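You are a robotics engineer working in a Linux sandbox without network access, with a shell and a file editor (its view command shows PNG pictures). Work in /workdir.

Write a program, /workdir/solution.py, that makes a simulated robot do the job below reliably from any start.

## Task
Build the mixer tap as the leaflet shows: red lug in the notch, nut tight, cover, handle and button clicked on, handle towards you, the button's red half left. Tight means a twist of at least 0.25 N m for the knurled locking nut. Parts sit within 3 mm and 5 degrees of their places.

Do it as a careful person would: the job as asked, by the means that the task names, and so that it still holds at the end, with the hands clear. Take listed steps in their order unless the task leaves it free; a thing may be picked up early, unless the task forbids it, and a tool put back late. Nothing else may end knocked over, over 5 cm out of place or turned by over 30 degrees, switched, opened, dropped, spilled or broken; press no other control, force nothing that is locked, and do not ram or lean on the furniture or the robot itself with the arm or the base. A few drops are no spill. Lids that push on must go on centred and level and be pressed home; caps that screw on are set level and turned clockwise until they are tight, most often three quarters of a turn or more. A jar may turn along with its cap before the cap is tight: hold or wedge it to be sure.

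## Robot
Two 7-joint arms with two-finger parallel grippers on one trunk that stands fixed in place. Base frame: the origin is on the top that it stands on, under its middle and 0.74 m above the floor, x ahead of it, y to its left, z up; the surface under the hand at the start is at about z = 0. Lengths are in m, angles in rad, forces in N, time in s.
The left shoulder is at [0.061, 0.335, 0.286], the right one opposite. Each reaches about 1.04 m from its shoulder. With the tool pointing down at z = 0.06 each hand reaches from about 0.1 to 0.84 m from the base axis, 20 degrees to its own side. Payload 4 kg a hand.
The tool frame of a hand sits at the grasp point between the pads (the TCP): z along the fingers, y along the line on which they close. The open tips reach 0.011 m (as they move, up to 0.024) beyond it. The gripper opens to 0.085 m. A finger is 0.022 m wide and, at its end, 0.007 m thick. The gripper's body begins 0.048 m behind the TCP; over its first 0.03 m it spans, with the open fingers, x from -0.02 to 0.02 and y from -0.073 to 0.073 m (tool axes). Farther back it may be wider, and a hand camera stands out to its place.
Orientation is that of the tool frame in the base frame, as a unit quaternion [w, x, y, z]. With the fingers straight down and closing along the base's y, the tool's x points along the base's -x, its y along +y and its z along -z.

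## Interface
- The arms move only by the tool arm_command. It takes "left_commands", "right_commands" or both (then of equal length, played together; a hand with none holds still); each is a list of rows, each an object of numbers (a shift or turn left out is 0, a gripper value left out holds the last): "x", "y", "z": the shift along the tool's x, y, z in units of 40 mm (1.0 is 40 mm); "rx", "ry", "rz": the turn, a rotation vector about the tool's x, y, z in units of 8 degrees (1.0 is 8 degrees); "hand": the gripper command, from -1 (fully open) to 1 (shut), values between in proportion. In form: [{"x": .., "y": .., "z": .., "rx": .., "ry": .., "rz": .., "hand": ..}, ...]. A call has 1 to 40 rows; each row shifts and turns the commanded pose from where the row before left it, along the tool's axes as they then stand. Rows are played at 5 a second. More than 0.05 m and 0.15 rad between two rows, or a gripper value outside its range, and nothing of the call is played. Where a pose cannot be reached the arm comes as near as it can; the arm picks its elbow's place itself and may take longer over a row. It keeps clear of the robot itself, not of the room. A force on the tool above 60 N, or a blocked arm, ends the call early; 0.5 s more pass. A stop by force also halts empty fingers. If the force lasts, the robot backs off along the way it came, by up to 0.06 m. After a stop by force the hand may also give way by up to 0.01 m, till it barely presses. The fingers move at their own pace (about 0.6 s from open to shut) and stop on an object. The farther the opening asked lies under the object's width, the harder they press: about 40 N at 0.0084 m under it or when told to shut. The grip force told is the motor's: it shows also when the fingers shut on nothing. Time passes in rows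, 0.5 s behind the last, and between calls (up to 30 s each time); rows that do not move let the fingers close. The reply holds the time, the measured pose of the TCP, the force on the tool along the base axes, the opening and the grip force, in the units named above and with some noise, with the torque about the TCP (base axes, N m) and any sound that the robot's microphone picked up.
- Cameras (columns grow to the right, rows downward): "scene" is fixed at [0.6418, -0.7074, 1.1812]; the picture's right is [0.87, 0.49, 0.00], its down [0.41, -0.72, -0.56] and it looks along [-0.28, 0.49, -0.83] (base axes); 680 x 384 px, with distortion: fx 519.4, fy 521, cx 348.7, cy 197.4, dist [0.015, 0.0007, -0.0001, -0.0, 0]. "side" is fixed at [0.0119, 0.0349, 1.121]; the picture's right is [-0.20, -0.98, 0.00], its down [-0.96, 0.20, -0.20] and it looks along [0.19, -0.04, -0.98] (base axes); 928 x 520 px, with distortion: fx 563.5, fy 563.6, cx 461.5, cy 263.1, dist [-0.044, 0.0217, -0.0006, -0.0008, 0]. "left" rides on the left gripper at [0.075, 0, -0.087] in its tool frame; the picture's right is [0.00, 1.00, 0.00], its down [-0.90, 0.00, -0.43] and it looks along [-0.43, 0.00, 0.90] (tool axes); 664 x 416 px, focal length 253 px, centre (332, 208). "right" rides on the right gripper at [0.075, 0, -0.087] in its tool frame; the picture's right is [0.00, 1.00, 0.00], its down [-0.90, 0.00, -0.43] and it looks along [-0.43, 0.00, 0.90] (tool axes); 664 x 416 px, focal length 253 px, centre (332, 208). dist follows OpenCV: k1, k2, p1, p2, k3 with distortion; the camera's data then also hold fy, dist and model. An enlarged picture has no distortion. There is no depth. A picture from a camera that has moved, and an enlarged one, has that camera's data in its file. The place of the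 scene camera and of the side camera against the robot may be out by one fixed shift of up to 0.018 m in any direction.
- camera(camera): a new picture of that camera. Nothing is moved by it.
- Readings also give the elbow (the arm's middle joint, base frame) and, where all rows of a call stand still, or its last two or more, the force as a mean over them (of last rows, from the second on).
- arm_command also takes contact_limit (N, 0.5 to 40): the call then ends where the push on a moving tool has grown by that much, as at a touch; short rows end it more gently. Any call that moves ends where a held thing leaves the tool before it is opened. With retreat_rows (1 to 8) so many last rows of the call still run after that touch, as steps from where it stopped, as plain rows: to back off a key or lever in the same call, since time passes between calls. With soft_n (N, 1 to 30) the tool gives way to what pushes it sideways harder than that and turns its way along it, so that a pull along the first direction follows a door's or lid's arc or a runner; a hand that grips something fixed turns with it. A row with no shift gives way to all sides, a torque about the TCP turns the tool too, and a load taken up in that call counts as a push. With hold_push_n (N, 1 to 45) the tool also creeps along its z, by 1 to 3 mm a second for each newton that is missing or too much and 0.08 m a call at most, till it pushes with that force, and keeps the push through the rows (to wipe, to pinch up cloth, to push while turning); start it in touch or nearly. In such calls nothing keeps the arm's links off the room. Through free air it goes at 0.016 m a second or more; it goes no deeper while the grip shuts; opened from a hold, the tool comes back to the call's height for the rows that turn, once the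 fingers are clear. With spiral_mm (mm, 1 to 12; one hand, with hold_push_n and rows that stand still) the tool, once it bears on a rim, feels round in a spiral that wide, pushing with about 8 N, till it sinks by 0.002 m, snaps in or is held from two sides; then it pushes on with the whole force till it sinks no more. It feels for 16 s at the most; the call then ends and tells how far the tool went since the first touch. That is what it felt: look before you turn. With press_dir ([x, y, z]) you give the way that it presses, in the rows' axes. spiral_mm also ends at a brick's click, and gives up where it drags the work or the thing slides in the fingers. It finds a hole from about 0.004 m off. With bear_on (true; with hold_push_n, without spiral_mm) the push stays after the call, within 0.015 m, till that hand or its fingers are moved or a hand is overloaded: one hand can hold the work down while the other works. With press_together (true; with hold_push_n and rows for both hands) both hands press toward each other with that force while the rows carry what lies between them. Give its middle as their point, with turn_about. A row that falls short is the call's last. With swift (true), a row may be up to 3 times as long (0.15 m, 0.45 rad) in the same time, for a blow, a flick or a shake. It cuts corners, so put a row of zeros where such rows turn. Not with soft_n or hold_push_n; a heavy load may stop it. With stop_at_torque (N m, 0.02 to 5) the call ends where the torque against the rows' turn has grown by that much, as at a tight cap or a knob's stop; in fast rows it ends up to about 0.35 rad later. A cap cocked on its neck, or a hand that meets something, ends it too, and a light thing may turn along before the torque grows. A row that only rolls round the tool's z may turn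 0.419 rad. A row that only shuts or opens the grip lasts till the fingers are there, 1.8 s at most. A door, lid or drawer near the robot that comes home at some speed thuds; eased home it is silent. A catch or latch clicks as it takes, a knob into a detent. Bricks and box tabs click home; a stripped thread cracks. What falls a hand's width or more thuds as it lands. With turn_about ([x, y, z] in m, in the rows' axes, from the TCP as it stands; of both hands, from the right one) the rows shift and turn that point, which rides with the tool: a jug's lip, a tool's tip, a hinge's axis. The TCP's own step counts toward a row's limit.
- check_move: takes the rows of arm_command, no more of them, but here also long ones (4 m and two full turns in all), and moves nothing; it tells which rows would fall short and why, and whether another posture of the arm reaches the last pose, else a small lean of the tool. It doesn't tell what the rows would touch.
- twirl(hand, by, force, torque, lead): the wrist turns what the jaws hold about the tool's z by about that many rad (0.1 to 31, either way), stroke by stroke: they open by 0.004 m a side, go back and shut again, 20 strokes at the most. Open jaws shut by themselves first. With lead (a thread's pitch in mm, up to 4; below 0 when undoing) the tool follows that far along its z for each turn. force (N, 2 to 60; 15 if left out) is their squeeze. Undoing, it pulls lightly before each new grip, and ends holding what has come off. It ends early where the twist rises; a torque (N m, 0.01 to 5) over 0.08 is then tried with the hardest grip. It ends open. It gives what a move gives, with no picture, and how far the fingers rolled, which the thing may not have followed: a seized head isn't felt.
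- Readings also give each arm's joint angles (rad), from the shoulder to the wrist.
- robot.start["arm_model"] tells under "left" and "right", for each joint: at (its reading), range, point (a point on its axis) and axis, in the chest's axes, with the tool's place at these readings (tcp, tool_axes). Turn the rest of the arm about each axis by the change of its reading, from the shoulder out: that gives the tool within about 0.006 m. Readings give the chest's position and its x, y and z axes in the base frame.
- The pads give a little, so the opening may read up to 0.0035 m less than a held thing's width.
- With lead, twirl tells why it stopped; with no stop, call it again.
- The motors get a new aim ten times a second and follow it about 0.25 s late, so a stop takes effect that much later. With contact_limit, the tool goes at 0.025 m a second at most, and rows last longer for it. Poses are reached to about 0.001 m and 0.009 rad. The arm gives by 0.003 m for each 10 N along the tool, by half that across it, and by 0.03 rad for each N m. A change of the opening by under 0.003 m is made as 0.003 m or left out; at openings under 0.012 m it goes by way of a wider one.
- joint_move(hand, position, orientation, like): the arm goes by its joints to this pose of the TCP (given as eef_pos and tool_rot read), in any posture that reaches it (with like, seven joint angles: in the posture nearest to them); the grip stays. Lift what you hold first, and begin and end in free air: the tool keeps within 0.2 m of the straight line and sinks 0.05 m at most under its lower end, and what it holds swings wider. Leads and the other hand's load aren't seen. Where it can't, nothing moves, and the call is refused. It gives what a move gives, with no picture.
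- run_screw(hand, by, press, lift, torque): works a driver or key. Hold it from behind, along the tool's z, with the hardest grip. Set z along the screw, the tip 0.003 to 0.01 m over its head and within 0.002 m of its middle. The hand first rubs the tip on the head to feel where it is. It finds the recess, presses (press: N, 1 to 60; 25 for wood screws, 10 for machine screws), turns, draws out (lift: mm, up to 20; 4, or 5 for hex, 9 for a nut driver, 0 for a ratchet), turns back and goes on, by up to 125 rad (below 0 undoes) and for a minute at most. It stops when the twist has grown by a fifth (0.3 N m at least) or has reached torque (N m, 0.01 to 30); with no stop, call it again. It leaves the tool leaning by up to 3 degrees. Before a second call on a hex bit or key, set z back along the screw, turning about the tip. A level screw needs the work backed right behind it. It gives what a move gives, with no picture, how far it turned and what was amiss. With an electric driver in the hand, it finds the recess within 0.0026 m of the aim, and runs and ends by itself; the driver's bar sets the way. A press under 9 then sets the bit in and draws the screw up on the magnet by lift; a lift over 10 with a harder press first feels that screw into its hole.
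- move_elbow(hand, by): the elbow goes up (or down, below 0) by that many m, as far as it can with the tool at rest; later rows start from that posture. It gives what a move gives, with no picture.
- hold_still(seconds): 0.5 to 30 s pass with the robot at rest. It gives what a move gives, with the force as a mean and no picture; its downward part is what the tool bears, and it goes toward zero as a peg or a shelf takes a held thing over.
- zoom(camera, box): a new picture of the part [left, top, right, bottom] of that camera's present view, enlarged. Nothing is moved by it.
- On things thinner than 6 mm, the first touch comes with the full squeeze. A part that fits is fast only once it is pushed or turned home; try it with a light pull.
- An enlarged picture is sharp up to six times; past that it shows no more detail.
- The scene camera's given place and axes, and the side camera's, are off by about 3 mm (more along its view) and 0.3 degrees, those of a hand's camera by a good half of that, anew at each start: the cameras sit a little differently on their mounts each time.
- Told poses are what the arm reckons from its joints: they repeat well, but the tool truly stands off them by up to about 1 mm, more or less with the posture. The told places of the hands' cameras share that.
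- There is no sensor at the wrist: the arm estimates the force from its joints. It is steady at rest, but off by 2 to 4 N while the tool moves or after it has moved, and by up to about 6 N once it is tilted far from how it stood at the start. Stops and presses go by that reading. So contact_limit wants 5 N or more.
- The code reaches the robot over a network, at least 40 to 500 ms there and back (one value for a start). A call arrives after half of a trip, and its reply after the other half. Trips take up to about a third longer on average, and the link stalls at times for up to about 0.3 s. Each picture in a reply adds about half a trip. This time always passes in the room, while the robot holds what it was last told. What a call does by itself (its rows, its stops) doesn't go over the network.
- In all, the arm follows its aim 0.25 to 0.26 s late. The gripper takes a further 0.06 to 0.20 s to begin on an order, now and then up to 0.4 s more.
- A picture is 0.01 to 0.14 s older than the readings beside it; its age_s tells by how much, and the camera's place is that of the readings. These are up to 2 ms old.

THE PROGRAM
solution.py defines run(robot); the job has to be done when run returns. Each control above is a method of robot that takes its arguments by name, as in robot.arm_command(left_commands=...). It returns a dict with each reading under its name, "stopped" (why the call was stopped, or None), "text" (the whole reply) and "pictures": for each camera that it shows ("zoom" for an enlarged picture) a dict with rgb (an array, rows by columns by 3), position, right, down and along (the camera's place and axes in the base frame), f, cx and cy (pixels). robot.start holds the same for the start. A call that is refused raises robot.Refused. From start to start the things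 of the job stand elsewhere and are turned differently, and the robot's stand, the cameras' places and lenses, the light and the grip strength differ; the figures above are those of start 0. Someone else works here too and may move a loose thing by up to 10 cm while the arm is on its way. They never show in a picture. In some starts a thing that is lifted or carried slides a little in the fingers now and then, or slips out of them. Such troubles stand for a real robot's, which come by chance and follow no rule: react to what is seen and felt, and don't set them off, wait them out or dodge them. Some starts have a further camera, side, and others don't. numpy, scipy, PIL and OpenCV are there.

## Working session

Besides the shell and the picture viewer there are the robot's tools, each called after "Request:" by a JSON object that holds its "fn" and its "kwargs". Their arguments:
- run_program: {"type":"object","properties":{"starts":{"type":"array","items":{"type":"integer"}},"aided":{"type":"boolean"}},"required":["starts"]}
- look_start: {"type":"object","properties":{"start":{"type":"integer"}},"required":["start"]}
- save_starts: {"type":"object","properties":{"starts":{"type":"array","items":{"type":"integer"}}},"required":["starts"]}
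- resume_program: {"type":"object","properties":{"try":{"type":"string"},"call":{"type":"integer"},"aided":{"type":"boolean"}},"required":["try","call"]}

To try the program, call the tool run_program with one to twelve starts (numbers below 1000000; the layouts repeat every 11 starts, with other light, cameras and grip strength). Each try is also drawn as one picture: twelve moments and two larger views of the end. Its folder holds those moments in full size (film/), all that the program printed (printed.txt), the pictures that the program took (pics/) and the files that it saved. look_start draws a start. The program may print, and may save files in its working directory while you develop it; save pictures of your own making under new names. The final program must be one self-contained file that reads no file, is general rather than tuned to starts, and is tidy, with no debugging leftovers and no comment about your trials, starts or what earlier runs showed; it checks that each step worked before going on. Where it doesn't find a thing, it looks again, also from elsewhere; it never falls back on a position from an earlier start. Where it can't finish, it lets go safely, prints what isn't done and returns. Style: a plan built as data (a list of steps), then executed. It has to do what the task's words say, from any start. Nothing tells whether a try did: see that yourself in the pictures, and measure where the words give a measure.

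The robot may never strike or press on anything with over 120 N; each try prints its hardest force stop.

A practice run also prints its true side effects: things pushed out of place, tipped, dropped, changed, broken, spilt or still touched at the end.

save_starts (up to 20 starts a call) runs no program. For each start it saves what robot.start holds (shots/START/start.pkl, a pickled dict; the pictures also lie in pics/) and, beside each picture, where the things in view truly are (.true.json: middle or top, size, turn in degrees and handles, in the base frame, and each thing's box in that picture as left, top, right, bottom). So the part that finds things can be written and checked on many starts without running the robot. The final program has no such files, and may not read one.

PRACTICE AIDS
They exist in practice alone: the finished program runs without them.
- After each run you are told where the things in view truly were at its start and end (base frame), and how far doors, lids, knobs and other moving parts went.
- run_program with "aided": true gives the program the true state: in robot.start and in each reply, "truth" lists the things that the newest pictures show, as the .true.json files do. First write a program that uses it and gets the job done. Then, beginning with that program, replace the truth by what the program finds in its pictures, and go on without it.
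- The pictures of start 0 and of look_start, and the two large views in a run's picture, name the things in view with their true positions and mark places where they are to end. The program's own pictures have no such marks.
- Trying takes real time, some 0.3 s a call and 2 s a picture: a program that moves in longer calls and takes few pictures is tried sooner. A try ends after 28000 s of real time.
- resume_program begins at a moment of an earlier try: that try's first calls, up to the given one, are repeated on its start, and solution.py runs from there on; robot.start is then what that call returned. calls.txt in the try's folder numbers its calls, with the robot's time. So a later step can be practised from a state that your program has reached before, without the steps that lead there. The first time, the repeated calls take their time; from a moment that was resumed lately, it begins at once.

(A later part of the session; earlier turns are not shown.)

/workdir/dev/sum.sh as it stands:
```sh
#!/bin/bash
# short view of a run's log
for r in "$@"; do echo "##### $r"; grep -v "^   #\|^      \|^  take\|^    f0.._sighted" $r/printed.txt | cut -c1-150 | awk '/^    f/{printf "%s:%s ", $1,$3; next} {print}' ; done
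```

Request:
{"fn": "run_program", "kwargs": {"starts": [2,5,6,7,8,9,10,0]}}

```text
start 2: the program ran to its end; ended at 708 s after 380 calls; force stops 0; side effects: none; picture: runs/027_start2/film.png
truly, at the start (base frame, m): base gasket middle [0.238, 0.341, 0.016], turned -94.0 degrees; plinth ring middle [0.321, 0.293, 0.007], turned -143.0 degrees; slide ring middle [0.231, 0.255, 0.016], turned -94.0 degrees; swivel spout middle [0.105, -0.189, 0.025], turned -103.0 degrees; slide ring middle [0.225, 0.17, 0.016], turned -94.0 degrees; valve cartridge middle [0.136, -0.012, 0.036], turned -70.0 degrees; knurled locking nut middle [0.013, 0.151, 0.008], turned -5.0 degrees; dome cover middle [0.329, -0.289, 0.012], turned 167.0 degrees; tap handle middle [0.337, -0.177, 0.017], turned 97.0 degrees; hot and cold button middle [0.4, -0.307, 0.006], turned 163.0 degrees; mixer tap leaflet middle [0.518, 0.094, 0.133], turned -85.0 degrees; tap carton middle [0.63, 0.47, 0.035], turned -86.0 degrees; ring rest middle [0.231, 0.255, 0.007], turned -94.0 degrees
truly, at the end (base frame, m): base gasket middle [0.255, 0.001, 0.032], turned -168.0 degrees; plinth ring middle [0.255, 0.0, 0.041], turned -168.0 degrees; slide ring middle [0.255, 0.0, 0.049], turned -92.0 degrees; swivel spout middle [0.177, 0.002, 0.087], turned -91.0 degrees; slide ring middle [0.255, 0.001, 0.105], turned -77.0 degrees; valve cartridge middle [0.253, 0.0, 0.116], turned -90.0 degrees; knurled locking nut middle [0.255, 0.0, 0.115], turned -38.0 degrees; dome cover middle [0.255, 0.0, 0.12], turned 136.0 degrees; tap handle middle [0.22, 0.0, 0.153], turned -90.0 degrees; hot and cold button middle [0.254, 0.0, 0.164], turned -90.0 degrees; mixer tap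 leaflet middle [0.518, 0.094, 0.133], turned -85.0 degrees; ring rest middle [0.233, 0.255, 0.007], turned -94.0 degrees; prop block middle [0.225, -0.323, 0.017], turned -90.0 degrees
.1  290.2] F[0.2 1.  1.2] w35.6 
   #351 t669 r arm_c6  p[ 398.3 -307.2   95. ] F[1.4 1.1 1.1] w35.6 
    f060_lying_button q 1.05 xyz [ 400.28 -307.29   -0.03] head -17.1 z [0. 0.] | d [ 1.8 -0.2 -0. ] 3.8deg
   #353 t670 r arm_c3  p[ 399.9 -307.4   39.3] F[0.7 0.7 1.2] w35.6 
    f061_still_button q 0.94 d [-0.  -0.4 -0.2]
   #355 t672 r arm_c4 {'contact_limit': 6} p[ 399.9 -307.3   25.4] F[1.3 0.7 1. ] w35.6 
   #356 t673 r arm_c1 [0.81] p[ 399.9 -307.3   25.4] F[1.4 0.6 1. ] w19.6 
   #357 t675 r arm_c5  p[ 399.8 -307.1   60.8] F[ 1.8 -0.1  1.1] w19.6 
   #358 t678 r arm_c10  p[ 400.2 -307.1  290.1] F[ 0.6  0.5 -0.3] w19.6 
   #359 t680 l joint0  p[219.9 272.2 369.7] F[-1.3 -0.5 -2.2] w85.2 
   #361 t683 r joint0  p[254.3  -0.3 290.1] F[0.8 1.5 1.9] w19.6 
  take right cost 0.06 yaw 150 lean 0 swivel -0.00
   #362 t685 r arm_c4  p[255.   -0.4 207.1] F[1.8 1.  1.9] w19.6 
    f062_gripped_button q 0.77 xyz [254.75  -0.75 180.98] head 89.8 z [-0.3  0.1] | d [-0.2 -0.7 -0.7] 0.3deg
   #364 t686 r arm_c1  p[254.9  -0.1 195.6] F[0.6 0.  1.1] w19.6 
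   #365 t688 r arm_c8 {'contact_limit': 7} p[254.4  -0.  183.5] F[ 1.3 -0.6  0.7] w19.6 heard: snap stopped in row 8 (right hand): TOUCH
  lower to 155.3 -> 157.5
   #366 t690 r arm_c1 [0.15] p[255.6   0.4 184.8] F[ 0.4 -1.7  1.6] w35.6 
   #367 t691 r arm_c2  p[255.   -0.4 220.3] F[1.1 0.1 1.9] w35.6 
   #368 t692 r arm_c1 [-1.0] p[255.1  -0.4 219.8] F[1.1 0.1 2.5] w85.2 
    f063_seated_button q 0.87 xyz [253.93  -0.14 158.13] head 90.1 z [-0.   0.1] | d [-0.7  0.   0.9] 0.2deg
  inspect button 0.9 mm 0.1 deg
   #370 t694 r arm_c3  p[254.6  -0.7 290.7] F[0.3 0.3 0.5] w85.2 
   #372 t695 r joint0  p[254.7  -0.6 289.3] F[1.2 1.4 1.4] w85.2 
  take right cost 0.01 yaw 150 lean 0 swivel -0.00
   #373 t696 r arm_c1 [1.0] p[254.4   0.1 289.7] F[0.8 0.6 1.7] w0.0 
   #374 t697 r arm_c3  p[254.8  -0.5 218.8] F[1.5 0.1 2.1] w0.0 
   #375 t698 r arm_c1  p[254.5  -0.2 198.8] F[1.  0.  2.9] w0.0 
   #376 t704 r arm_c25 {'contact_limit': 38} p[254.8   0.7 193. ] F[1.5 2.5 4.1] w0.0 stopped in row 25 (right hand): TOUCH
   #377 t705 r arm_c2  p[254.5  -0.5 218.7] F[0.3 0.4 0.4] w0.0 
   #378 t706 r arm_c1 [-1.0] p[254.6  -0.4 218.3] F[0.1 0.2 0.4] w85.2 
    f064_seated_button q 0.86 xyz [254.17  -0.32 157.45] head 90.0 z [-0.1  0.2] | d [-0.5 -0.2  0.3] 0.2deg
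  inspect button 0.3 mm 0.0 deg
=== 13 hands clear (call 379, t 706, real 345)
   #380 t708 r arm_c3  p[254.5  -0.1 290.2] F[ 2.7 -0.5  1.2] w85.2 
The tap is built.

start 5: the program ran to its end; ended at 701 s after 392 calls; force stops 0; side effects: none; picture: runs/027_start5/film.png
truly, at the start (base frame, m): base gasket middle [0.225, 0.331, 0.016], turned -90.0 degrees; plinth ring middle [0.122, 0.163, 0.007], turned -150.0 degrees; slide ring middle [0.225, 0.245, 0.016], turned -90.0 degrees; swivel spout middle [0.088, -0.219, 0.025], turned -104.0 degrees; slide ring middle [0.225, 0.159, 0.016], turned -90.0 degrees; valve cartridge middle [0.473, 0.393, 0.036], turned 137.0 degrees; knurled locking nut middle [0.322, 0.16, 0.008], turned -77.0 degrees; dome cover middle [0.316, -0.38, 0.012], turned -51.0 degrees; tap handle middle [0.37, -0.1, 0.017], turned -78.0 degrees; hot and cold button middle [0.351, -0.183, 0.006], turned -51.0 degrees; mixer tap leaflet middle [0.564, 0.075, 0.133], turned -86.0 degrees; ring rest middle [0.225, 0.245, 0.007], turned -90.0 degrees; tap carton middle [0.63, 0.47, 0.035], turned -86.0 degrees
truly, at the end (base frame, m): base gasket middle [0.256, 0.0, 0.032], turned -158.0 degrees; plinth ring middle [0.255, 0.0, 0.041], turned -165.0 degrees; slide ring middle [0.255, 0.0, 0.105], turned -126.0 degrees; swivel spout middle [0.177, 0.0, 0.086], turned -90.0 degrees; slide ring middle [0.255, 0.0, 0.049], turned -134.0 degrees; valve cartridge middle [0.254, 0.001, 0.116], turned -90.0 degrees; knurled locking nut middle [0.255, 0.0, 0.115], turned -123.0 degrees; dome cover middle [0.255, 0.0, 0.12], turned -51.0 degrees; tap handle middle [0.221, 0.002, 0.153], turned -91.0 degrees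; hot and cold button middle [0.255, 0.001, 0.164], turned -90.0 degrees; mixer tap leaflet middle [0.564, 0.075, 0.133], turned -86.0 degrees; ring rest middle [0.227, 0.247, 0.007], turned -89.0 degrees; prop block middle [0.225, -0.323, 0.017], turned -90.0 degrees
[ 374.1 -149.8  290.1] F[ 0.5 -1.2 -2.4] w36.4 
   #364 t667 r arm_c6  p[ 374.1 -149.7   95.9] F[-0.3 -0.5 -0.7] w36.4 
    f063_lying_button q 1.01 xyz [ 368.99 -152.56   -0.08] head 57.5 z [ 0. -0.] | d [-5.3 -2.6 -0.1] 2.5deg
   #366 t668 r arm_c3  p[ 368.5 -152.6   39.6] F[ 0.7  2.1 -1.5] w36.4 
    f064_still_button q 0.92 d [ 0.1  0.3 -0.1]
   #368 t670 r arm_c4 {'contact_limit': 6} p[ 368.7 -152.3   25.1] F[-1.2  2.2 -2. ] w36.4 
   #369 t671 r arm_c1 [0.81] p[ 368.6 -152.3   25. ] F[-1.   2.3 -2. ] w20.1 
   #370 t672 r arm_c5  p[ 368.5 -152.4   60.6] F[-1.4  2.1 -1.3] w20.1 
   #371 t675 r arm_c10  p[ 369.  -152.5  289.5] F[-0.5  1.5 -0.9] w20.1 
   #373 t677 r joint0  p[253.9   0.6 290.2] F[ 0.3  0.7 -0.9] w20.1 
  take right cost 0.05 yaw -15 lean 0 swivel -0.00
   #374 t679 r arm_c4  p[253.9  -0.4 207.1] F[ 0.2  1.  -1.1] w20.1 
    f065_gripped_button q 0.76 xyz [253.66  -0.33 181.61] head 90.1 z [-0.2 -0.1] | d [-0.7  0.  -0.4] 0.1deg
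   #376 t680 r arm_c1  p[255.3  -0.7 195.7] F[ 0.9  0.9 -1.4] w20.1 
   #377 t683 r arm_c8 {'contact_limit': 7} p[254.8   0.4 183.1] F[-1.9  2.6 -3.6] w20.1 heard: snap stopped in row 8 (right hand): TOUCH
  lower to 155.3 -> 157.5
   #378 t684 r arm_c1 [0.15] p[255.4  -0.3 184.5] F[-1.7  0.7 -2. ] w36.0 
   #379 t685 r arm_c2  p[255.3  -0.6 219.7] F[-0.3  1.4 -3. ] w36.0 
   #380 t686 r arm_c1 [-1.0] p[255.4  -0.6 219.5] F[-0.4  1.3 -2.9] w85.3 
    f066_seated_button q 0.85 xyz [254.99   0.72 157.34] head 90.3 z [ 0.4 -0.1] | d [ 0.3  0.9 -0.1] 0.6deg
  inspect button -0.1 mm 0.4 deg
   #382 t688 r arm_c3  p[255.   -0.6 290.5] F[-1.2  1.7 -3.4] w85.3 
   #384 t688 r joint0  p[255.   -0.5 290.4] F[-1.1  1.7 -3.3] w85.3 
  take right cost 0.01 yaw -15 lean 0 swivel -0.00
   #385 t690 r arm_c1 [1.0] p[255.1  -0.6 289.7] F[-0.9  1.4 -3.7] w0.0 
   #386 t691 r arm_c3  p[254.7  -0.6 218. ] F[-1.3  1.2 -1.7] w0.0 
   #387 t692 r arm_c1  p[254.5  -0.1 198.1] F[-0.4  0.8 -0.9] w0.0 
   #388 t697 r arm_c25 {'contact_limit': 38} p[254.8   0.4 193. ] F[-0.4  1.4  2.1] w0.0 stopped in row 24 (right hand): TOUCH
   #389 t698 r arm_c2  p[254.4  -0.3 218.1] F[ 0.1 -0.2 -2.1] w0.0 
   #390 t700 r arm_c1 [-1.0] p[254.5  -0.1 218.4] F[ 0.  -0.2 -2.3] w85.3 
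    f067_seated_button q 0.85 xyz [254.4    0.91 156.36] head 90.2 z [ 0.4 -0.2] | d [-0.3  1.1 -1.1] 0.5deg
  inspect button -1.1 mm 0.4 deg
=== 13 hands clear (call 391, t 700, real 357)
   #392 t701 r arm_c3  p[254.8  -0.1 289.7] F[-0.6  1.6 -3.1] w85.3 
The tap is built.

start 6: the program ran to its end; ended at 584 s after 307 calls; force stops 0; side effects: none; picture: runs/027_start6/film.png
truly, at the start (base frame, m): base gasket middle [0.169, 0.175, 0.016], turned -112.0 degrees; plinth ring middle [0.399, -0.036, 0.007], turned 57.0 degrees; slide ring middle [0.137, 0.095, 0.016], turned -112.0 degrees; swivel spout middle [0.177, -0.188, 0.036], turned 171.0 degrees; slide ring middle [0.105, 0.015, 0.016], turned -112.0 degrees; valve cartridge middle [0.025, 0.22, 0.036], turned 59.0 degrees; knurled locking nut middle [0.364, 0.297, 0.008], turned -145.0 degrees; dome cover middle [0.434, -0.34, 0.012], turned 90.0 degrees; tap handle middle [0.317, -0.245, 0.017], turned 87.0 degrees; hot and cold button middle [0.366, -0.141, 0.006], turned 46.0 degrees; mixer tap leaflet middle [0.588, 0.048, 0.133], turned -87.0 degrees; ring rest middle [0.137, 0.095, 0.007], turned -112.0 degrees
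truly, at the end (base frame, m): base gasket middle [0.253, -0.05, 0.112], turned -99.0 degrees; plinth ring middle [0.399, -0.036, 0.007], turned 57.0 degrees; slide ring middle [0.136, 0.095, 0.016], turned -112.0 degrees; swivel spout middle [0.177, -0.188, 0.036], turned 171.0 degrees; slide ring middle [0.105, 0.015, 0.016], turned -112.0 degrees; valve cartridge middle [0.025, 0.22, 0.036], turned 59.0 degrees; knurled locking nut middle [0.364, 0.297, 0.008], turned -145.0 degrees; dome cover middle [0.434, -0.34, 0.012], turned 90.0 degrees; tap handle middle [0.317, -0.245, 0.017], turned 87.0 degrees; hot and cold button middle [0.366, -0.141, 0.006], turned 46.0 degrees; prop block middle [0.225, -0.373, 0.017], turned -90.0 degrees
 w84.8 
  take right cost 0.08 yaw 90 lean 0 swivel -0.00
   #176 t324 r joint0  p[  89.4 -162.5  369.9] F[-0.4 -1.3  0.7] w84.8 
   #178 t329 l joint0  p[250.3  49.8 360. ] F[-0.1  2.3  0.1] w85.1 
  take left cost 0.08 yaw -90 lean 0 swivel 0.00
   #186 t341 l joint0  p[219.7 272.4 370.3] F[ 0.3 -1.1 -1.2] w85.1 
   #188 t347 r joint0  p[380.2  50.4 359.2] F[ 0.5 -0.4  0.5] w84.8 
  take right cost 0.09 yaw 180 lean 0 swivel -0.00
   #196 t359 r joint0  p[ 359.7 -330.7  369.7] F[-0.5  0.4 -0.6] w84.8 
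   #198 t365 l joint0  p[ 119.8 -170.4  359.4] F[ 0.8 -0.4  0.8] w85.1 
  take left cost 0.09 yaw 0 lean 0 swivel 0.00
   #207 t378 l joint0  p[120.4 170.3 359.8] F[-0.7 -1.   0.4] w85.1 
  take left cost 0.05 yaw 0 lean 0 swivel 0.00
   #215 t390 r joint0  p[ 230.  -330.   369.7] F[-0.9  0.5 -0.1] w84.8 
   #217 t395 l joint0  p[  -0.4 -170.   359.9] F[ 0.1 -0.6 -0.1] w85.1 
  take left cost 0.37 yaw -90 lean 0 swivel 0.00
   #226 t414 l joint0  p[269.4 259.7 360. ] F[ 0.7 -1.4  0.1] w85.1 
  take left cost 0.33 yaw 180 lean 0 swivel 0.45
   #235 t434 l joint0  p[269.5 260.5 360. ] F[-0.8 -0.1  1.1] w85.1 
  take left cost 0.18 yaw 0 lean 0 swivel 0.00
   #243 t446 l joint0  p[230.  330.4 369.9] F[ 0.8 -1.7  0.1] w85.1 
   #245 t452 r joint0  p[ -0.7 169.9 360.2] F[ 1.1 -0.7  0.9] w84.8 
  take right cost 0.38 yaw 90 lean 0 swivel -0.00
   #253 t464 l joint0  p[360.  330.2 369.9] F[-2.  -0.6  0. ] w85.1 
   #255 t474 r joint0  p[ 420.2 -350.6  360.3] F[0.9 0.1 0.2] w84.8 
  take right cost 1.07 yaw -165 lean 0 swivel 0.45
   #264 t494 r joint0  p[ 250.5 -450.1  360. ] F[1.2 0.1 0. ] w84.8 
  take right cost 0.20 yaw 0 lean 0 swivel -0.00
   #273 t511 l joint0  p[199.9 450.5 359.7] F[-0.2 -1.6  1. ] w85.1 
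  take left cost 0.09 yaw 0 lean 0 swivel 0.00
   #282 t528 r joint0  p[  99.9 -549.8  359.9] F[ 0.1 -0.3  0.6] w84.8 
  take right cost 0.55 yaw 90 lean 0 swivel 0.45
   #291 t549 l joint0  p[420.1 449.7 359.8] F[-0.4 -0.4  0.2] w85.1 
  take left cost 0.50 yaw 180 lean 0 swivel 0.45
   #300 t579 l joint0  p[ 99.9 550.3 360.5] F[0.1 0.2 0.4] w85.1 
  take left cost 0.85 yaw -90 lean 0 swivel 0.45
gasket on the body: not found: gasket
=== 13 hands clear (call 307, t 579, real 366)
Not done: gasket on the body; plinth ring on the gasket; lower slide ring on; room made for the spout; spout on; upper slide ring on; cartridge in, its red lug in the notch; nut tight; dome cover clicked on; handle clicked on, towards the robot; button clicked on, red half left

start 7: the program ran to its end; ended at 670 s after 347 calls; force stops 0; side effects: none; picture: runs/027_start7/film.png
truly, at the start (base frame, m): base gasket middle [0.404, 0.308, 0.016], turned -118.0 degrees; plinth ring middle [0.132, 0.243, 0.007], turned 76.0 degrees; slide ring middle [0.364, 0.232, 0.016], turned -118.0 degrees; swivel spout middle [-0.072, 0.119, 0.025], turned -33.0 degrees; slide ring middle [0.324, 0.156, 0.016], turned -118.0 degrees; valve cartridge middle [0.446, 0.14, 0.036], turned 169.0 degrees; knurled locking nut middle [0.329, 0.354, 0.008], turned -90.0 degrees; dome cover middle [0.071, -0.191, 0.012], turned -142.0 degrees; tap handle middle [0.238, -0.029, 0.017], turned 165.0 degrees; hot and cold button middle [0.098, -0.09, 0.006], turned 118.0 degrees; mixer tap leaflet middle [0.424, -0.089, 0.133], turned -136.0 degrees; ring rest middle [0.364, 0.232, 0.007], turned -118.0 degrees
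truly, at the end (base frame, m): base gasket middle [0.18, 0.102, 0.032], turned -166.0 degrees; plinth ring middle [0.181, 0.102, 0.041], turned 45.0 degrees; slide ring middle [0.18, 0.104, 0.104], turned 78.0 degrees; swivel spout middle [0.148, 0.173, 0.087], turned -156.0 degrees; slide ring middle [0.18, 0.103, 0.049], turned -128.0 degrees; valve cartridge middle [0.179, 0.104, 0.116], turned -135.0 degrees; knurled locking nut middle [0.18, 0.102, 0.115], turned -173.0 degrees; dome cover middle [0.18, 0.102, 0.12], turned -7.0 degrees; tap handle middle [0.156, 0.127, 0.153], turned -136.0 degrees; hot and cold button middle [0.18, 0.103, 0.164], turned -135.0 degrees; ring rest middle [0.36, 0.235, 0.007], turned -119.0 degrees; mixer tap leaflet middle [0.424, -0.089, 0.133], turned -136.0 degrees; hose carton middle [0.12, -0.502, 0.025], turned -140.0 degrees; prop block middle [-0.069, -0.105, 0.017], turned -135.0 degrees
ft cost 0.54 yaw -121 lean 0 swivel 0.00
   #318 t630 l arm_c1 [0.15] p[ 97.5 -93.2 289.5] F[0.1 1.4 1.8] w35.8 
   #319 t632 l arm_c6  p[ 97.4 -92.9  95.5] F[ 0.4 -0.2  1.9] w35.8 
    f055_lying_button q 1.03 xyz [ 98.23 -88.68   0.05] head -62.1 z [-0. -0.] | d [0.7 4.1 0.1] 1.4deg
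   #321 t633 l arm_c3  p[ 98.  -88.2  39.8] F[ 0.6  2.  -0.3] w35.8 
    f056_still_button q 0.91 d [-0.1 -0.3  0.2]
   #323 t635 l arm_c4 {'contact_limit': 6} p[ 98.  -88.3  25.8] F[2.2 1.2 0.2] w35.8 
   #324 t636 l arm_c1 [0.81] p[ 98.  -88.4  26. ] F[2.2 1.2 0.2] w19.5 
   #325 t638 l arm_c5  p[ 98.  -88.7  60.9] F[0.6 1.1 0.8] w19.5 
   #326 t640 l arm_c10  p[ 98.4 -88.2 290.1] F[ 0.8 -0.1  0.2] w19.5 
   #328 t646 l joint0  p[180.6 102.9 289.7] F[ 0.   0.8 -0.7] w19.5 
  take left cost 0.38 yaw -15 lean 0 swivel 0.00
   #329 t647 l arm_c4  p[180.5 103.2 208.8] F[ 1.4  0.2 -0.3] w19.5 
    f057_gripped_button q 0.77 xyz [181.48 103.99 182.97] head 45.3 z [-0.1 -0.1] | d [0.8 0.5 0.1] 0.4deg
   #331 t649 l arm_c1  p[179.  103.  196.2] F[-0.3  0.4 -1.3] w19.5 
   #332 t651 l arm_c8 {'contact_limit': 7} p[178.9 102.7 184.1] F[-0.2 -0.1 -2.1] w19.5 heard: snap stopped in row 8 (left hand): TOUCH
  lower to 155.3 -> 157.8
   #333 t652 l arm_c1 [0.15] p[179.2 102.5 185.2] F[0.7 1.1 0.1] w35.5 
   #334 t653 l arm_c2  p[179.  102.6 219.5] F[0.  1.3 0.2] w35.5 
   #335 t654 l arm_c1 [-1.0] p[179.1 102.4 219.5] F[0.3 1.6 0.2] w85.1 
    f058_seated_button q 0.85 xyz [179.88 103.84 157.79] head 44.8 z [ 0.2 -0.3] | d [-0.4  0.3  0.1] 0.3deg
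  inspect button 0.1 mm -0.1 deg
   #337 t656 l arm_c3  p[179.1 103.9 290.8] F[-0.6  1.4 -0.5] w85.1 
   #339 t657 l joint0  p[180.1 103.3 290.5] F[0.2 1.3 0.1] w85.1 
  take left cost 0.18 yaw -15 lean 0 swivel 0.00
   #340 t659 l arm_c1 [1.0] p[180.5 103.3 290.3] F[ 0.3  1.3 -0.1] w0.0 
   #341 t660 l arm_c3  p[180.7 103.2 218.7] F[ 0.7  0.3 -0.1] w0.0 
   #342 t661 l arm_c1  p[180.5 103.7 198.9] F[1.  1.5 0.1] w0.0 
   #343 t666 l arm_c25 {'contact_limit': 38} p[180.6 103.4 192.9] F[0.9 1.6 3.8] w0.0 stopped in row 21 (left hand): TOUCH
   #344 t667 l arm_c2  p[180.4 103.7 218.6] F[1.9 1.5 0.3] w0.0 
   #345 t668 l arm_c1 [-1.0] p[180.3 103.7 218.5] F[2.  1.4 0.3] w85.1 
    f059_seated_button q 0.85 xyz [179.99 103.53 157.8 ] head 44.4 z [ 0.2 -0.2] | d [-0.3 -0.   0.1] 0.6deg
  inspect button 0.1 mm -0.5 deg
=== 13 hands clear (call 346, t 668, real 331)
   #347 t670 l arm_c3  p[180.1 104.7 290.3] F[-0.8  0.1 -0.3] w85.1 
The tap is built.

start 8: the program ran to its end; ended at 660 s after 357 calls; force stops 0; side effects: none; picture: runs/027_start8/film.png
truly, at the start (base frame, m): base gasket middle [0.214, 0.234, 0.016], turned -91.0 degrees; plinth ring middle [0.412, 0.079, 0.007], turned 0.0 degrees; slide ring middle [0.213, 0.148, 0.016], turned -91.0 degrees; swivel spout middle [0.083, -0.157, 0.025], turned -178.0 degrees; slide ring middle [0.212, 0.062, 0.016], turned -91.0 degrees; valve cartridge middle [0.294, 0.062, 0.036], turned 72.0 degrees; knurled locking nut middle [0.147, -0.017, 0.008], turned 103.0 degrees; dome cover middle [0.278, -0.321, 0.012], turned -118.0 degrees; tap handle middle [0.345, -0.195, 0.017], turned -155.0 degrees; hot and cold button middle [0.417, -0.357, 0.006], turned -107.0 degrees; mixer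 tap leaflet middle [0.588, -0.047, 0.133], turned -82.0 degrees; ring rest middle [0.213, 0.148, 0.007], turned -91.0 degrees
truly, at the end (base frame, m): base gasket middle [0.256, -0.1, 0.032], turned -56.0 degrees; plinth ring middle [0.255, -0.1, 0.041], turned 1.0 degrees; slide ring middle [0.255, -0.1, 0.049], turned -157.0 degrees; swivel spout middle [0.177, -0.103, 0.087], turned -88.0 degrees; slide ring middle [0.255, -0.1, 0.105], turned -130.0 degrees; valve cartridge middle [0.254, -0.101, 0.116], turned -90.0 degrees; knurled locking nut middle [0.255, -0.1, 0.115], turned 112.0 degrees; dome cover middle [0.255, -0.1, 0.12], turned -148.0 degrees; tap handle middle [0.221, -0.1, 0.153], turned -90.0 degrees; hot and cold button middle [0.255, -0.101, 0.164], turned -90.0 degrees; ring rest middle [0.213, 0.148, 0.007], turned -91.0 degrees; mixer tap leaflet middle [0.588, -0.047, 0.133], turned -82.0 degrees; prop block middle [0.225, -0.423, 0.017], turned -90.0 degrees
0.01] head 72.9 z [-0. -0.] | d [ 2.1 -0.7  0. ] 1.3deg
   #329 t621 r arm_c3  p[ 415.9 -357.1   39.8] F[0.2 1.1 0.3] w35.9 
    f060_still_button q 0.88 d [ 0.3  0.1 -0.4]
   #331 t623 r arm_c4 {'contact_limit': 6} p[ 415.8 -357.    25.4] F[-0.4 -0.5  1.7] w35.9 
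   #332 t624 r arm_c1 [0.81] p[ 415.6 -357.    25.2] F[-0.6 -0.6  1.7] w19.9 
   #333 t626 r arm_c5  p[ 416.3 -356.9   60.5] F[ 0.5 -0.2 -2.2] w19.9 
   #334 t628 r arm_c10  p[ 415.7 -357.5  290.4] F[-0.6  0.1 -1. ] w19.9 
   #335 t630 l arm_c4  p[255.5 -98.9 289.3] F[ 0.3 -0.8 -1.1] w85.0 
   #336 t632 l joint0  p[174.9 130.9 369.9] F[ 1.  -2.2  0. ] w85.0 
   #338 t636 r joint0  p[ 253.3 -100.5  290.1] F[ 1.1  0.4 -1.9] w19.9 
  take right cost 0.06 yaw -15 lean 0 swivel -0.00
   #339 t637 r arm_c4  p[ 253.8 -100.4  207.4] F[-1.3  1.   0. ] w19.9 
    f061_gripped_button q 0.71 xyz [ 253.76 -100.82  181.85] head 89.9 z [-0.2  0. ] | d [-0.7 -0.3 -0.4] 0.3deg
   #341 t638 r arm_c1  p[ 254.1 -100.1  195.9] F[-1.4  0.3  0.9] w19.9 
   #342 t641 r arm_c8 {'contact_limit': 7} p[ 253.9 -100.5  183.4] F[-2.  -0.7 -0.4] w19.9 heard: snap stopped in row 8 (right hand): TOUCH
  lower to 155.3 -> 157.7
   #343 t642 r arm_c1 [0.15] p[254.4 -99.6 184.5] F[-0.3  0.1 -0.3] w35.9 
   #344 t643 r arm_c2  p[ 254.8 -100.1  219.5] F[-0.4  0.6 -1.1] w35.9 
   #345 t644 r arm_c1 [-1.0] p[254.7 -99.7 219.4] F[-0.5  0.3 -0.9] w85.0 
    f062_seated_button q 0.83 xyz [ 253.97 -100.7   157.26] head 89.9 z [ 0.4 -0.1] | d [-0.4 -0.4 -0.2] 0.5deg
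  inspect button -0.2 mm -0.1 deg
   #347 t646 r arm_c3  p[255.2 -99.8 291.6] F[-1.5 -0.1 -1.5] w85.0 
   #349 t648 r joint0  p[254.  -99.9 289.7] F[-1.   1.1  0. ] w85.0 
  take right cost 0.02 yaw -15 lean 0 swivel -0.00
   #350 t649 r arm_c1 [1.0] p[254.1 -99.9 289.7] F[-1.  1.  0.] w0.0 
   #351 t650 r arm_c3  p[ 253.7 -100.5  218. ] F[0.2 1.1 0.4] w0.0 
   #352 t651 r arm_c1  p[ 254.3 -100.4  198.1] F[ 0.3 -1.3 -0.3] w0.0 
   #353 t656 r arm_c25 {'contact_limit': 38} p[ 254.5 -100.3  193.1] F[-0.9 -1.8  4. ] w0.0 stopped in row 21 (right hand): TOUCH
   #354 t657 r arm_c2  p[ 254.4 -100.2  218.2] F[-1.5 -0.8 -2.7] w0.0 
   #355 t658 r arm_c1 [-1.0] p[ 254.3 -100.1  218.3] F[-1.3 -0.8 -2.8] w85.0 
    f063_seated_button q 0.84 xyz [ 254.22 -100.7   156.96] head 89.7 z [ 0.4 -0.1] | d [-0.1 -0.4 -0.5] 0.5deg
  inspect button -0.5 mm -0.3 deg
=== 13 hands clear (call 356, t 658, real 320)
   #357 t660 r arm_c3  p[ 254.1 -100.6  289.8] F[ 0.1 -0.7 -0.8] w85.0 
The tap is built.

start 9: the program ran to its end; ended at 850 s after 379 calls; force stops 0; side effects: none; picture: runs/027_start9/film.png
truly, at the start (base frame, m): base gasket middle [0.17, 0.272, 0.016], turned -77.0 degrees; plinth ring middle [0.115, -0.091, 0.007], turned -124.0 degrees; slide ring middle [0.189, 0.188, 0.016], turned -77.0 degrees; swivel spout middle [0.222, -0.285, 0.025], turned 15.0 degrees; slide ring middle [0.208, 0.104, 0.016], turned -77.0 degrees; valve cartridge middle [0.107, 0.022, 0.036], turned -150.0 degrees; knurled locking nut middle [0.317, 0.183, 0.008], turned 71.0 degrees; dome cover middle [0.411, -0.333, 0.012], turned -119.0 degrees; tap handle middle [0.312, -0.291, 0.017], turned 2.0 degrees; hot and cold button middle [0.367, -0.241, 0.006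], turned -15.0 degrees; mixer tap leaflet middle [0.503, -0.03, 0.133], turned -87.0 degrees; tap carton middle [0.63, 0.37, 0.035], turned -86.0 degrees; ring rest middle [0.189, 0.188, 0.007], turned -77.0 degrees
truly, at the end (base frame, m): base gasket middle [0.255, -0.101, 0.032], turned -12.0 degrees; plinth ring middle [0.255, -0.1, 0.041], turned -95.0 degrees; slide ring middle [0.254, -0.1, 0.105], turned -97.0 degrees; swivel spout middle [0.177, -0.101, 0.086], turned -90.0 degrees; slide ring middle [0.255, -0.1, 0.049], turned -9.0 degrees; valve cartridge middle [0.253, -0.1, 0.116], turned -90.0 degrees; knurled locking nut middle [0.255, -0.1, 0.115], turned -7.0 degrees; dome cover middle [0.255, -0.1, 0.12], turned -29.0 degrees; tap handle middle [0.221, -0.1, 0.153], turned -90.0 degrees; hot and cold button middle [0.255, -0.099, 0.164], turned -90.0 degrees; mixer tap leaflet middle [0.503, -0.03, 0.133], turned -87.0 degrees; ring rest middle [0.191, 0.189, 0.007], turned -76.0 degrees; prop block middle [0.225, -0.423, 0.017], turned -90.0 degrees
vel -0.00
   #350 t794 r arm_c1 [0.15] p[ 367. -236.  290.] F[ 1.1 -0.4  1.4] w35.6 
   #351 t796 r arm_c6  p[ 366.3 -236.3   94.7] F[-0.1 -0.3  1.2] w35.6 
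    f063_lying_button q 1.02 xyz [ 366.46 -240.52   -0.27] head 165.0 z [-0.  0.] | d [-0.4 -4.7 -0.3] 2.1deg
   #353 t798 r arm_c3  p[ 366.6 -240.7   38.8] F[-0.7 -0.8  3.1] w35.6 
    f064_still_button q 0.89 d [ 0.3  0.1 -0.7]
   #355 t800 r arm_c4 {'contact_limit': 6} p[ 366.6 -240.5   25.1] F[-0.1 -0.9  2.7] w35.6 
   #356 t802 r arm_c1 [0.81] p[ 366.6 -240.5   25.3] F[-0.1 -0.9  2.8] w20.0 
   #357 t804 r arm_c5  p[ 366.3 -240.4   60.1] F[0.8 0.5 0.8] w20.0 
   #358 t806 r arm_c10  p[ 366.  -240.3  289.8] F[ 0.7 -0.9  0.8] w20.0 
   #360 t820 r joint0  p[254.2 -99.8 289.7] F[ 0.4 -0.5  2.1] w20.0 
  take right cost 0.26 yaw -180 lean 0 swivel -0.00
   #361 t822 r arm_c4  p[ 254.4 -100.3  207.2] F[1.5 1.  2.4] w20.0 
    f065_gripped_button q 0.80 xyz [254.13 -99.83 180.52] head 89.9 z [-0.4 -0.1] | d [-0.3  0.3 -1.1] 0.3deg
   #363 t824 r arm_c1  p[ 254.8 -100.2  196.2] F[ 1.3 -1.2  1.1] w20.0 
   #364 t826 r arm_c8 {'contact_limit': 7} p[255.1 -99.6 184.3] F[ 0.9 -1.6  7. ] w20.0 
  lower to 155.3 -> 158.1
   #365 t828 r arm_c1 [0.15] p[255.1 -99.5 184.4] F[ 0.3 -0.7  1.8] w35.6 
   #366 t829 r arm_c2  p[255.1 -99.9 219.9] F[ 0.7 -1.1  1.1] w35.6 
   #367 t831 r arm_c1 [-1.0] p[255.  -99.8 219.4] F[ 0.1 -1.6  0.5] w85.3 
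    f066_seated_button q 0.85 xyz [254.24 -99.22 158.38] head 90.0 z [-0.1  0.1] | d [-0.3  0.6  1.5] 0.2deg
  inspect button 1.5 mm -0.2 deg
   #369 t833 r arm_c3  p[255.4 -99.7 290.8] F[-0.6  0.2  1. ] w85.3 
   #371 t835 r joint0  p[255.1 -99.7 290.1] F[ 0.3 -0.6  1. ] w85.3 
  take right cost 0.03 yaw 180 lean 0 swivel -0.00
   #372 t837 r arm_c1 [1.0] p[254.4 -99.9 290. ] F[-1.1 -0.4  0.9] w0.0 
   #373 t838 r arm_c3  p[253.5 -99.5 218.2] F[ 1.1 -0.4  1.9] w0.0 
   #374 t839 r arm_c1  p[254.1 -99.6 198.5] F[-0.3 -0.3  0.7] w0.0 
   #375 t844 r arm_c25 {'contact_limit': 38} p[254.7 -99.4 192.9] F[ 0.7 -2.3  6.1] w0.0 heard: snap stopped in row 22 (right hand): TOUCH
   #376 t846 r arm_c2  p[ 254.9 -100.3  218.6] F[0.8 0.7 1.7] w0.0 
   #377 t847 r arm_c1 [-1.0] p[254.2 -99.8 218.3] F[0.  0.1 1.7] w85.3 
    f067_seated_button q 0.85 xyz [254.75 -99.27 156.95] head 89.7 z [-0.2 -0. ] | d [0.2 0.5 0.1] 0.5deg
  inspect button 0.1 mm -0.5 deg
=== 13 hands clear (call 378, t 847, real 385)
   #379 t850 r arm_c3  p[ 254.1 -100.3  290.1] F[ 0.5 -0.2  0.6] w85.3 
The tap is built.

start 10: the program ran to its end; ended at 765 s after 445 calls; force stops 0; side effects: none; picture: runs/027_start10/film.png
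truly, at the start (base frame, m): base gasket middle [0.255, 0.562, 0.016], turned -58.0 degrees; plinth ring middle [0.407, 0.288, 0.007], turned 74.0 degrees; slide ring middle [0.3, 0.489, 0.016], turned -58.0 degrees; swivel spout middle [0.195, 0.16, 0.036], turned 25.0 degrees; slide ring middle [0.344, 0.416, 0.016], turned -58.0 degrees; valve cartridge middle [0.073, 0.448, 0.036], turned -72.0 degrees; knurled locking nut middle [0.051, 0.224, 0.008], turned 114.0 degrees; dome cover middle [0.289, 0.01, 0.012], turned 171.0 degrees; tap handle middle [0.391, 0.168, 0.017], turned 129.0 degrees; hot and cold button middle [0.419, 0.073, 0.006], turned -150.0 degrees; mixer tap leaflet middle [0.566, 0.234, 0.133], turned -91.0 degrees; prop block middle [0.225, -0.123, 0.017], turned -90.0 degrees; ring rest middle [0.3, 0.489, 0.007], turned -58.0 degrees; tap carton middle [0.63, 0.67, 0.035], turned -86.0 degrees
truly, at the end (base frame, m): base gasket middle [0.255, 0.201, 0.032], turned 110.0 degrees; plinth ring middle [0.254, 0.2, 0.041], turned 89.0 degrees; slide ring middle [0.255, 0.2, 0.105], turned 177.0 degrees; swivel spout middle [0.177, 0.201, 0.086], turned -90.0 degrees; slide ring middle [0.255, 0.2, 0.049], turned -32.0 degrees; valve cartridge middle [0.253, 0.199, 0.116], turned -90.0 degrees; knurled locking nut middle [0.255, 0.2, 0.115], turned 141.0 degrees; dome cover middle [0.255, 0.2, 0.12], turned -129.0 degrees; tap handle middle [0.22, 0.2, 0.153], turned -91.0 degrees; hot and cold button middle [0.254, 0.199, 0.164], turned -90.0 degrees; mixer tap leaflet middle [0.566, 0.234, 0.133], turned -91.0 degrees; ring rest middle [0.296, 0.49, 0.007], turned -58.0 degrees; prop block middle [0.225, -0.123, 0.017], turned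 -90.0 degrees
 290.3] F[ 0.5  1.7 -0.1] w85.1 
  take right cost 0.74 yaw 150 lean 8 swivel -0.00
   #416 t726 r arm_c1 [0.15] p[407.9  79.  290.1] F[ 0.5  1.7 -0.1] w36.0 
   #417 t728 r arm_c6  p[407.1  79.3  96.6] F[0.3 1.3 0.4] w36.0 
    f069_lying_button q 0.95 xyz [420.37  72.56   0.  ] head 30.1 z [-0.  0.] | d [1.5 0.1 0. ] 0.2deg
   #419 t729 r arm_c3  p[415.4  74.9  40.9] F[-0.6  1.  -0.1] w36.0 
    f070_still_button q 0.86 d [ 0.2  0.1 -0.2]
   #421 t731 r arm_c4 {'contact_limit': 6} p[417.4  73.9  27.4] F[-0.2  0.3  0. ] w36.0 
   #422 t732 r arm_c1 [0.81] p[417.3  74.3  27.6] F[-0.4 -0.1 -0.1] w19.6 
   #423 t734 r arm_c5  p[417.5  74.2  62.3] F[-0.3  0.7 -0.8] w19.6 
   #424 t736 r arm_c10  p[417.4  74.6 291.2] F[ 0.1  1.6 -1.1] w19.6 
   #426 t739 r joint0  p[252.1 198.6 290. ] F[ 0.5  1.5 -1. ] w19.6 
  take right cost 0.14 yaw -150 lean 8 swivel -0.00
   #427 t741 r arm_c4  p[252.3 198.5 210.1] F[-0.3  1.5  0.5] w19.6 
    f071_gripped_button q 0.67 xyz [256.42 200.4  182.29] head 89.8 z [-0.3 -0.3] | d [ 1.1  0.1 -0.2] 0.6deg
   #429 t742 r arm_c1  p[252.5 198.2 197.9] F[ 0.2  1.5 -0.1] w19.6 
   #430 t744 r arm_c8 {'contact_limit': 7} p[251.9 198.4 186.5] F[-0.3 -0.8  4.6] w19.6 
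  lower to 155.3 -> 158.4
   #431 t746 r arm_c1 [0.15] p[251.8 198.4 186.6] F[ 0.3  1.3 -0.2] w36.0 
   #432 t747 r arm_c2  p[252.5 198.5 219.6] F[0.1 1.5 0. ] w36.0 
   #433 t748 r arm_c1 [-1.0] p[252.4 198.6 219.2] F[0.1 1.4 0.3] w85.1 
    f072_seated_button q 0.78 xyz [255.37 199.56 159.04] head 90.6 z [0.  0.1] | d [-0.4 -0.4  1.5] 0.9deg
  inspect button 1.5 mm 0.9 deg
   #435 t750 r arm_c3  p[251.8 197.7 290.2] F[ 0.5  1.3 -0.5] w85.1 
   #437 t751 r joint0  p[256.  200.1 290.5] F[-0.2  0.   0.1] w85.1 
  take right cost 0.11 yaw -165 lean 0 swivel -0.00
   #438 t753 r arm_c1 [1.0] p[256. 200. 290.] F[-0.3  0.   0.1] w0.0 
   #439 t754 r arm_c2  p[255.9 199.5 219.9] F[ 0.2 -0.2  0.6] w0.0 
   #440 t755 r arm_c1  p[256. 200. 200.] F[ 0.2 -0.3  0.5] w0.0 
   #441 t761 r arm_c27 {'contact_limit': 38} p[256.1 199.9 192.7] F[ -3.3 -11.1  31.9] w0.0 heard: snap
   #442 t762 r arm_c2  p[255.9 200.2 217.9] F[-0.4 -1.   0.5] w0.0 
   #443 t763 r arm_c1 [-1.0] p[256.1 199.7 218. ] F[-0.3 -0.9  0.6] w85.1 
    f073_seated_button q 0.76 xyz [255.54 199.24 157.62] head 89.5 z [-0.2  0. ] | d [-0.2 -0.7  0. ] 0.3deg
  inspect button 0.0 mm -0.2 deg
=== 13 hands clear (call 444, t 763, real 376)
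   #445 t765 r arm_c3  p[255.4 199.8 289.1] F[ 0.3  0.2 -0.8] w85.1 
The tap is built.

start 0: the program ran to its end; ended at 712 s after 378 calls; force stops 0; side effects: none; picture: runs/027_start0/film.png
truly, at the start (base frame, m): base gasket middle [0.3, 0.277, 0.016], turned -103.0 degrees; plinth ring middle [0.454, 0.182, 0.007], turned -124.0 degrees; slide ring middle [0.281, 0.193, 0.016], turned -103.0 degrees; swivel spout middle [0.135, -0.094, 0.025], turned 175.0 degrees; slide ring middle [0.262, 0.109, 0.016], turned -103.0 degrees; valve cartridge middle [0.385, -0.094, 0.036], turned 128.0 degrees; knurled locking nut middle [0.179, 0.221, 0.008], turned -7.0 degrees; dome cover middle [0.334, -0.371, 0.012], turned 140.0 degrees; tap handle middle [0.205, -0.274, 0.017], turned 72.0 degrees; hot and cold button middle [0.342, -0.294, 0.006], turned -140.0 degrees; tap carton middle [0.63, 0.37, 0.035], turned -86.0 degrees; mixer tap leaflet middle [0.596, -0.152, 0.133], turned -97.0 degrees; ring rest middle [0.281, 0.193, 0.007], turned -103.0 degrees
truly, at the end (base frame, m): base gasket middle [0.255, -0.1, 0.032], turned -49.0 degrees; plinth ring middle [0.256, -0.1, 0.041], turned 145.0 degrees; slide ring middle [0.255, -0.099, 0.105], turned -169.0 degrees; swivel spout middle [0.177, -0.098, 0.087], turned -92.0 degrees; slide ring middle [0.255, -0.1, 0.05], turned -172.0 degrees; valve cartridge middle [0.253, -0.1, 0.116], turned -90.0 degrees; knurled locking nut middle [0.255, -0.1, 0.115], turned -43.0 degrees; dome cover middle [0.255, -0.1, 0.12], turned 143.0 degrees; tap handle middle [0.22, -0.1, 0.153], turned -89.0 degrees; hot and cold button middle [0.255, -0.1, 0.164], turned -90.0 degrees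; prop block middle [0.225, -0.423, 0.017], turned -90.0 degrees; mixer tap leaflet middle [0.596, -0.152, 0.133], turned -97.0 degrees; ring rest middle [0.28, 0.188, 0.007], turned -102.0 degrees
6.4 
   #349 t670 l arm_c6  p[ 341.9 -293.3   96.1] F[-0.9 -1.8 -1.5] w36.4 
    f060_lying_button q 1.02 xyz [ 341.75 -294.88    0.02] head 40.0 z [-0.  0.] | d [ 0.1 -1.5  0. ] 1.4deg
   #351 t672 l arm_c3  p[ 342.1 -294.8   39.9] F[-0.6  0.4 -0.8] w36.4 
    f061_still_button q 0.90 d [ 0.  -0.4 -0.5]
   #353 t674 l arm_c4 {'contact_limit': 6} p[ 342.  -294.6   24.8] F[-1.  -0.7  0.7] w36.4 
   #354 t676 l arm_c1 [0.81] p[ 342.  -294.7   25.2] F[-1.  -0.8  0.7] w20.0 
   #355 t677 l arm_c5  p[ 342.1 -294.9   60.5] F[-0.6 -1.1 -1.2] w20.0 
   #356 t680 l arm_c10  p[ 323.7 -255.   289.8] F[-0.8 -1.5 -1.5] w20.0 
   #358 t684 l joint0  p[ 253.7 -100.9  290.4] F[-0.2 -1.  -1.2] w19.6 
  take left cost 0.06 yaw -165 lean 0 swivel 0.00
   #359 t685 l arm_c4  p[ 254.8 -100.4  207. ] F[-1.4  0.   0.5] w19.6 
    f062_gripped_button q 0.75 xyz [ 254.59 -101.29  180.99] head 98.5 z [-0.5 -0.1] | d [-0.3 -0.6 -0.8] 8.5deg
   #361 t687 l arm_c2  p[ 255.8 -100.3  196.4] F[-0.2 -0.4  1.6] w19.6 
   #362 t688 l arm_c1  p[ 255.  -100.3  196.3] F[-0.5 -0.5  1.5] w19.6 
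   #363 t690 l arm_c8 {'contact_limit': 7} p[ 255.5 -100.   184.2] F[0.2 1.5 5.7] w19.6 
  lower to 155.3 -> 158.2
   #364 t692 l arm_c1 [0.15] p[ 255.5 -100.   184.3] F[ 0.8 -1.  -0.1] w35.6 
   #365 t693 l arm_c2  p[ 255.2 -100.7  219. ] F[ 0.1 -2.2 -2.6] w35.6 
   #366 t694 l arm_c1 [-1.0] p[ 254.9 -100.3  218.7] F[ 0.7 -2.8 -1.6] w85.3 
    f063_seated_button q 0.84 xyz [ 255.   -101.16  158.  ] head 89.7 z [-0.3  0. ] | d [0.6 0.1 0.7] 0.4deg
  inspect button 0.7 mm -0.2 deg
   #368 t696 l arm_c3  p[255.1 -99.9 290.4] F[-0.4 -1.7 -1.2] w85.3 
   #370 t698 l joint0  p[ 254.1 -101.8  290.2] F[ 0.6 -0.3 -1.4] w85.3 
  take left cost 0.02 yaw 180 lean 0 swivel 0.00
   #371 t699 l arm_c1 [1.0] p[ 254.2 -101.8  289.9] F[ 0.7 -0.3 -1.4] w0.0 
   #372 t701 l arm_c3  p[ 254.5 -100.9  219. ] F[ 0.1 -3.7  1.1] w0.0 
   #373 t702 l arm_c1  p[ 253.8 -101.5  199. ] F[-0.8 -2.   0.8] w0.0 
   #374 t707 l arm_c25 {'contact_limit': 38} p[ 254.7 -101.3  192.6] F[-4.5  6.3 34.8] w0.0 heard: snap
   #375 t708 l arm_c2  p[ 254.7 -101.8  219. ] F[ 2.6 -2.4 -1.6] w0.0 
   #376 t710 l arm_c1 [-1.0] p[ 255.  -101.1  218.4] F[ 1.  -2.5 -0.9] w85.3 
    f064_seated_button q 0.83 xyz [ 254.03 -101.    158.3 ] head 89.6 z [-0.1  0. ] | d [-0.4  0.3  1. ] 0.3deg
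  inspect button 1.0 mm -0.3 deg
=== 13 hands clear (call 377, t 710, real 323)
   #378 t712 l arm_c3  p[ 254.1 -100.8  290.1] F[-0.8 -0.8 -1.3] w85.3 
The tap is built.
```

```bash
cd /workdir && dev/sum.sh runs/027_start6 | head -40; dev/sum.sh runs/027_start7
```

```text
##### runs/027_start6
=== 0 parts found (call 0, t 0, real 1)
  search: xyz [253.05 -49.51  -0.  ] head -179.7 z [0. 0.] 
=== 1 tap body measured (call 36, t 65, real 111)
  calib left [ 1.3 -0.4  0.4 -0.3  1.8  0.5] xyz [257.45 -49.87   0.14] head -179.7 z [0. 0.]
  calib right [-1.2  0.9 -1.3 -1.1  0.2  0.3] xyz [254.46 -49.29  -0.35] head -179.7 z [0. 0.]
=== 2 gasket on the body (call 63, t 119, real 127)
f011_lying_gasket:0.00 f012_lying_gasket:0.78 f013_still_gasket:0.67 f014_gripped_gasket:0.69   lower to 115.5 -> 117.2
f015_seated_gasket:0.26 f016_seated_gasket:0.61   inspect gasket 74.2 mm -0.0 deg
f017_seated_gasket:0.53   inspect gasket 69.7 mm -0.0 deg
f018_seated_gasket:0.32 f019_seated_gasket:0.19 f020_seated_gasket:0.19 gasket on the body: the gasket isn't on the tap
gasket on the body: not found: gasket
=== 13 hands clear (call 307, t 579, real 366)
Not done: gasket on the body; plinth ring on the gasket; lower slide ring on; room made for the spout; spout on; upper slide ring on; cartridge in, it
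##### runs/027_start7
=== 0 parts found (call 0, t 0, real 2)
  search: xyz [180.94 102.87   0.  ] head 134.9 z [0. 0.] 
=== 1 tap body measured (call 37, t 58, real 103)
  calib left [-1.3 -0.   4.1  0.8 -0.4  0. ] xyz [180.32 103.54   0.44] head 134.9 z [0. 0.]
  calib right [ 0.5  0.5 -0.5 -0.3 -0.8 -0.5] xyz [179.95 102.51  -0.16] head 134.9 z [0. 0.]
=== 2 gasket on the body (call 63, t 98, real 118)
f011_lying_gasket:0.00 f012_lying_gasket:0.74 f013_still_gasket:0.66 f014_gripped_gasket:0.66   lower to 115.5 -> 118.3
f015_seated_gasket:0.90   inspect gasket 42.3 mm -0.0 deg
f016_seated_gasket:0.74   inspect gasket -0.4 mm 0.0 deg
=== 3 plinth ring on the gasket (call 98, t 154, real 139)
f017_lying_plinth:0.80 f018_still_plinth:0.89 f019_gripped_plinth:0.86   lower to 109.0 -> 108.4
  lower to 68.5 -> 69.1
f020_seated_plinth:0.88   inspect plinth ring 0.0 mm -0.0 deg
=== 4 lower slide ring on (call 122, t 197, real 153)
f021_lying_slide:0.00 f022_lying_slide:0.74 f023_still_slide:0.69 f024_gripped_slide:0.74   lower to 109.0 -> 109.1
  lower to 76.0 -> 75.6
f025_seated_slide:0.79   inspect slide ring -0.1 mm -0.0 deg
=== 5 room made for the spout (call 145, t 232, real 165)
=== 6 spout on (call 145, t 232, real 166)
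f026_lying_spout:0.54 f027_lying_spout:0.91 f028_still_spout:0.87 f029_gripped_spout:0.65   lower to 109.0 -> 109.3
  lower to 49.5 -> 50.9
f030_seated_spout:0.74   inspect spout 0.7 mm -0.1 deg
=== 7 upper slide ring on (call 170, t 270, real 181)
f031_lying_slide:0.00 f032_lying_slide:0.75 f033_still_slide:0.68 f034_gripped_slide:0.72   lower to 109.0 -> 108.9
f035_seated_slide:0.70   inspect slide ring 1.0 mm -0.0 deg
=== 8 cartridge in, its red lug in the notch (call 191, t 303, real 195)
f036_lying_cartridge:0.53 f037_still_cartridge:0.79 f038_gripped_cartridge:0.73   lower to 106.0 -> 105.9
  lower to 77.0 -> 80.0
f039_seated_cartridge:0.80   inspect cartridge 0.2 mm 1.6 deg
=== 9 nut tight (call 215, t 341, real 208)
f040_lying_nut:0.76 f041_still_nut:0.79 f042_gripped_nut:0.62   lower to 110.0 -> 114.4
f043_seated_nut:0.64   inspect nut 6.1 mm -0.0 deg
f044_seated_nut:0.53   inspect nut -0.3 mm 0.0 deg
=== 10 dome cover clicked on (call 248, t 508, real 278)
f045_lying_dome:0.98 f046_still_dome:0.95 f047_gripped_dome:0.80   lower to 106.0 -> 109.5
f048_seated_dome:0.82   inspect dome cover 1.3 mm -0.0 deg
f049_seated_dome:0.80   inspect dome cover -0.0 mm 0.0 deg
=== 11 handle clicked on, towards the robot (call 280, t 563, real 295)
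f050_lying_handle:0.88 f051_still_handle:0.66 f052_gripped_handle:0.75   lower to 133.5 -> 148.2
f053_seated_handle:0.70   inspect handle 0.1 mm -0.3 deg
f054_seated_handle:0.71   inspect handle -0.2 mm 0.2 deg
=== 12 button clicked on, red half left (call 313, t 618, real 315)
f055_lying_button:1.03 f056_still_button:0.91 f057_gripped_button:0.77   lower to 155.3 -> 157.8
f058_seated_button:0.85   inspect button 0.1 mm -0.1 deg
f059_seated_button:0.85   inspect button 0.1 mm -0.5 deg
=== 13 hands clear (call 346, t 668, real 331)
The tap is built.
```

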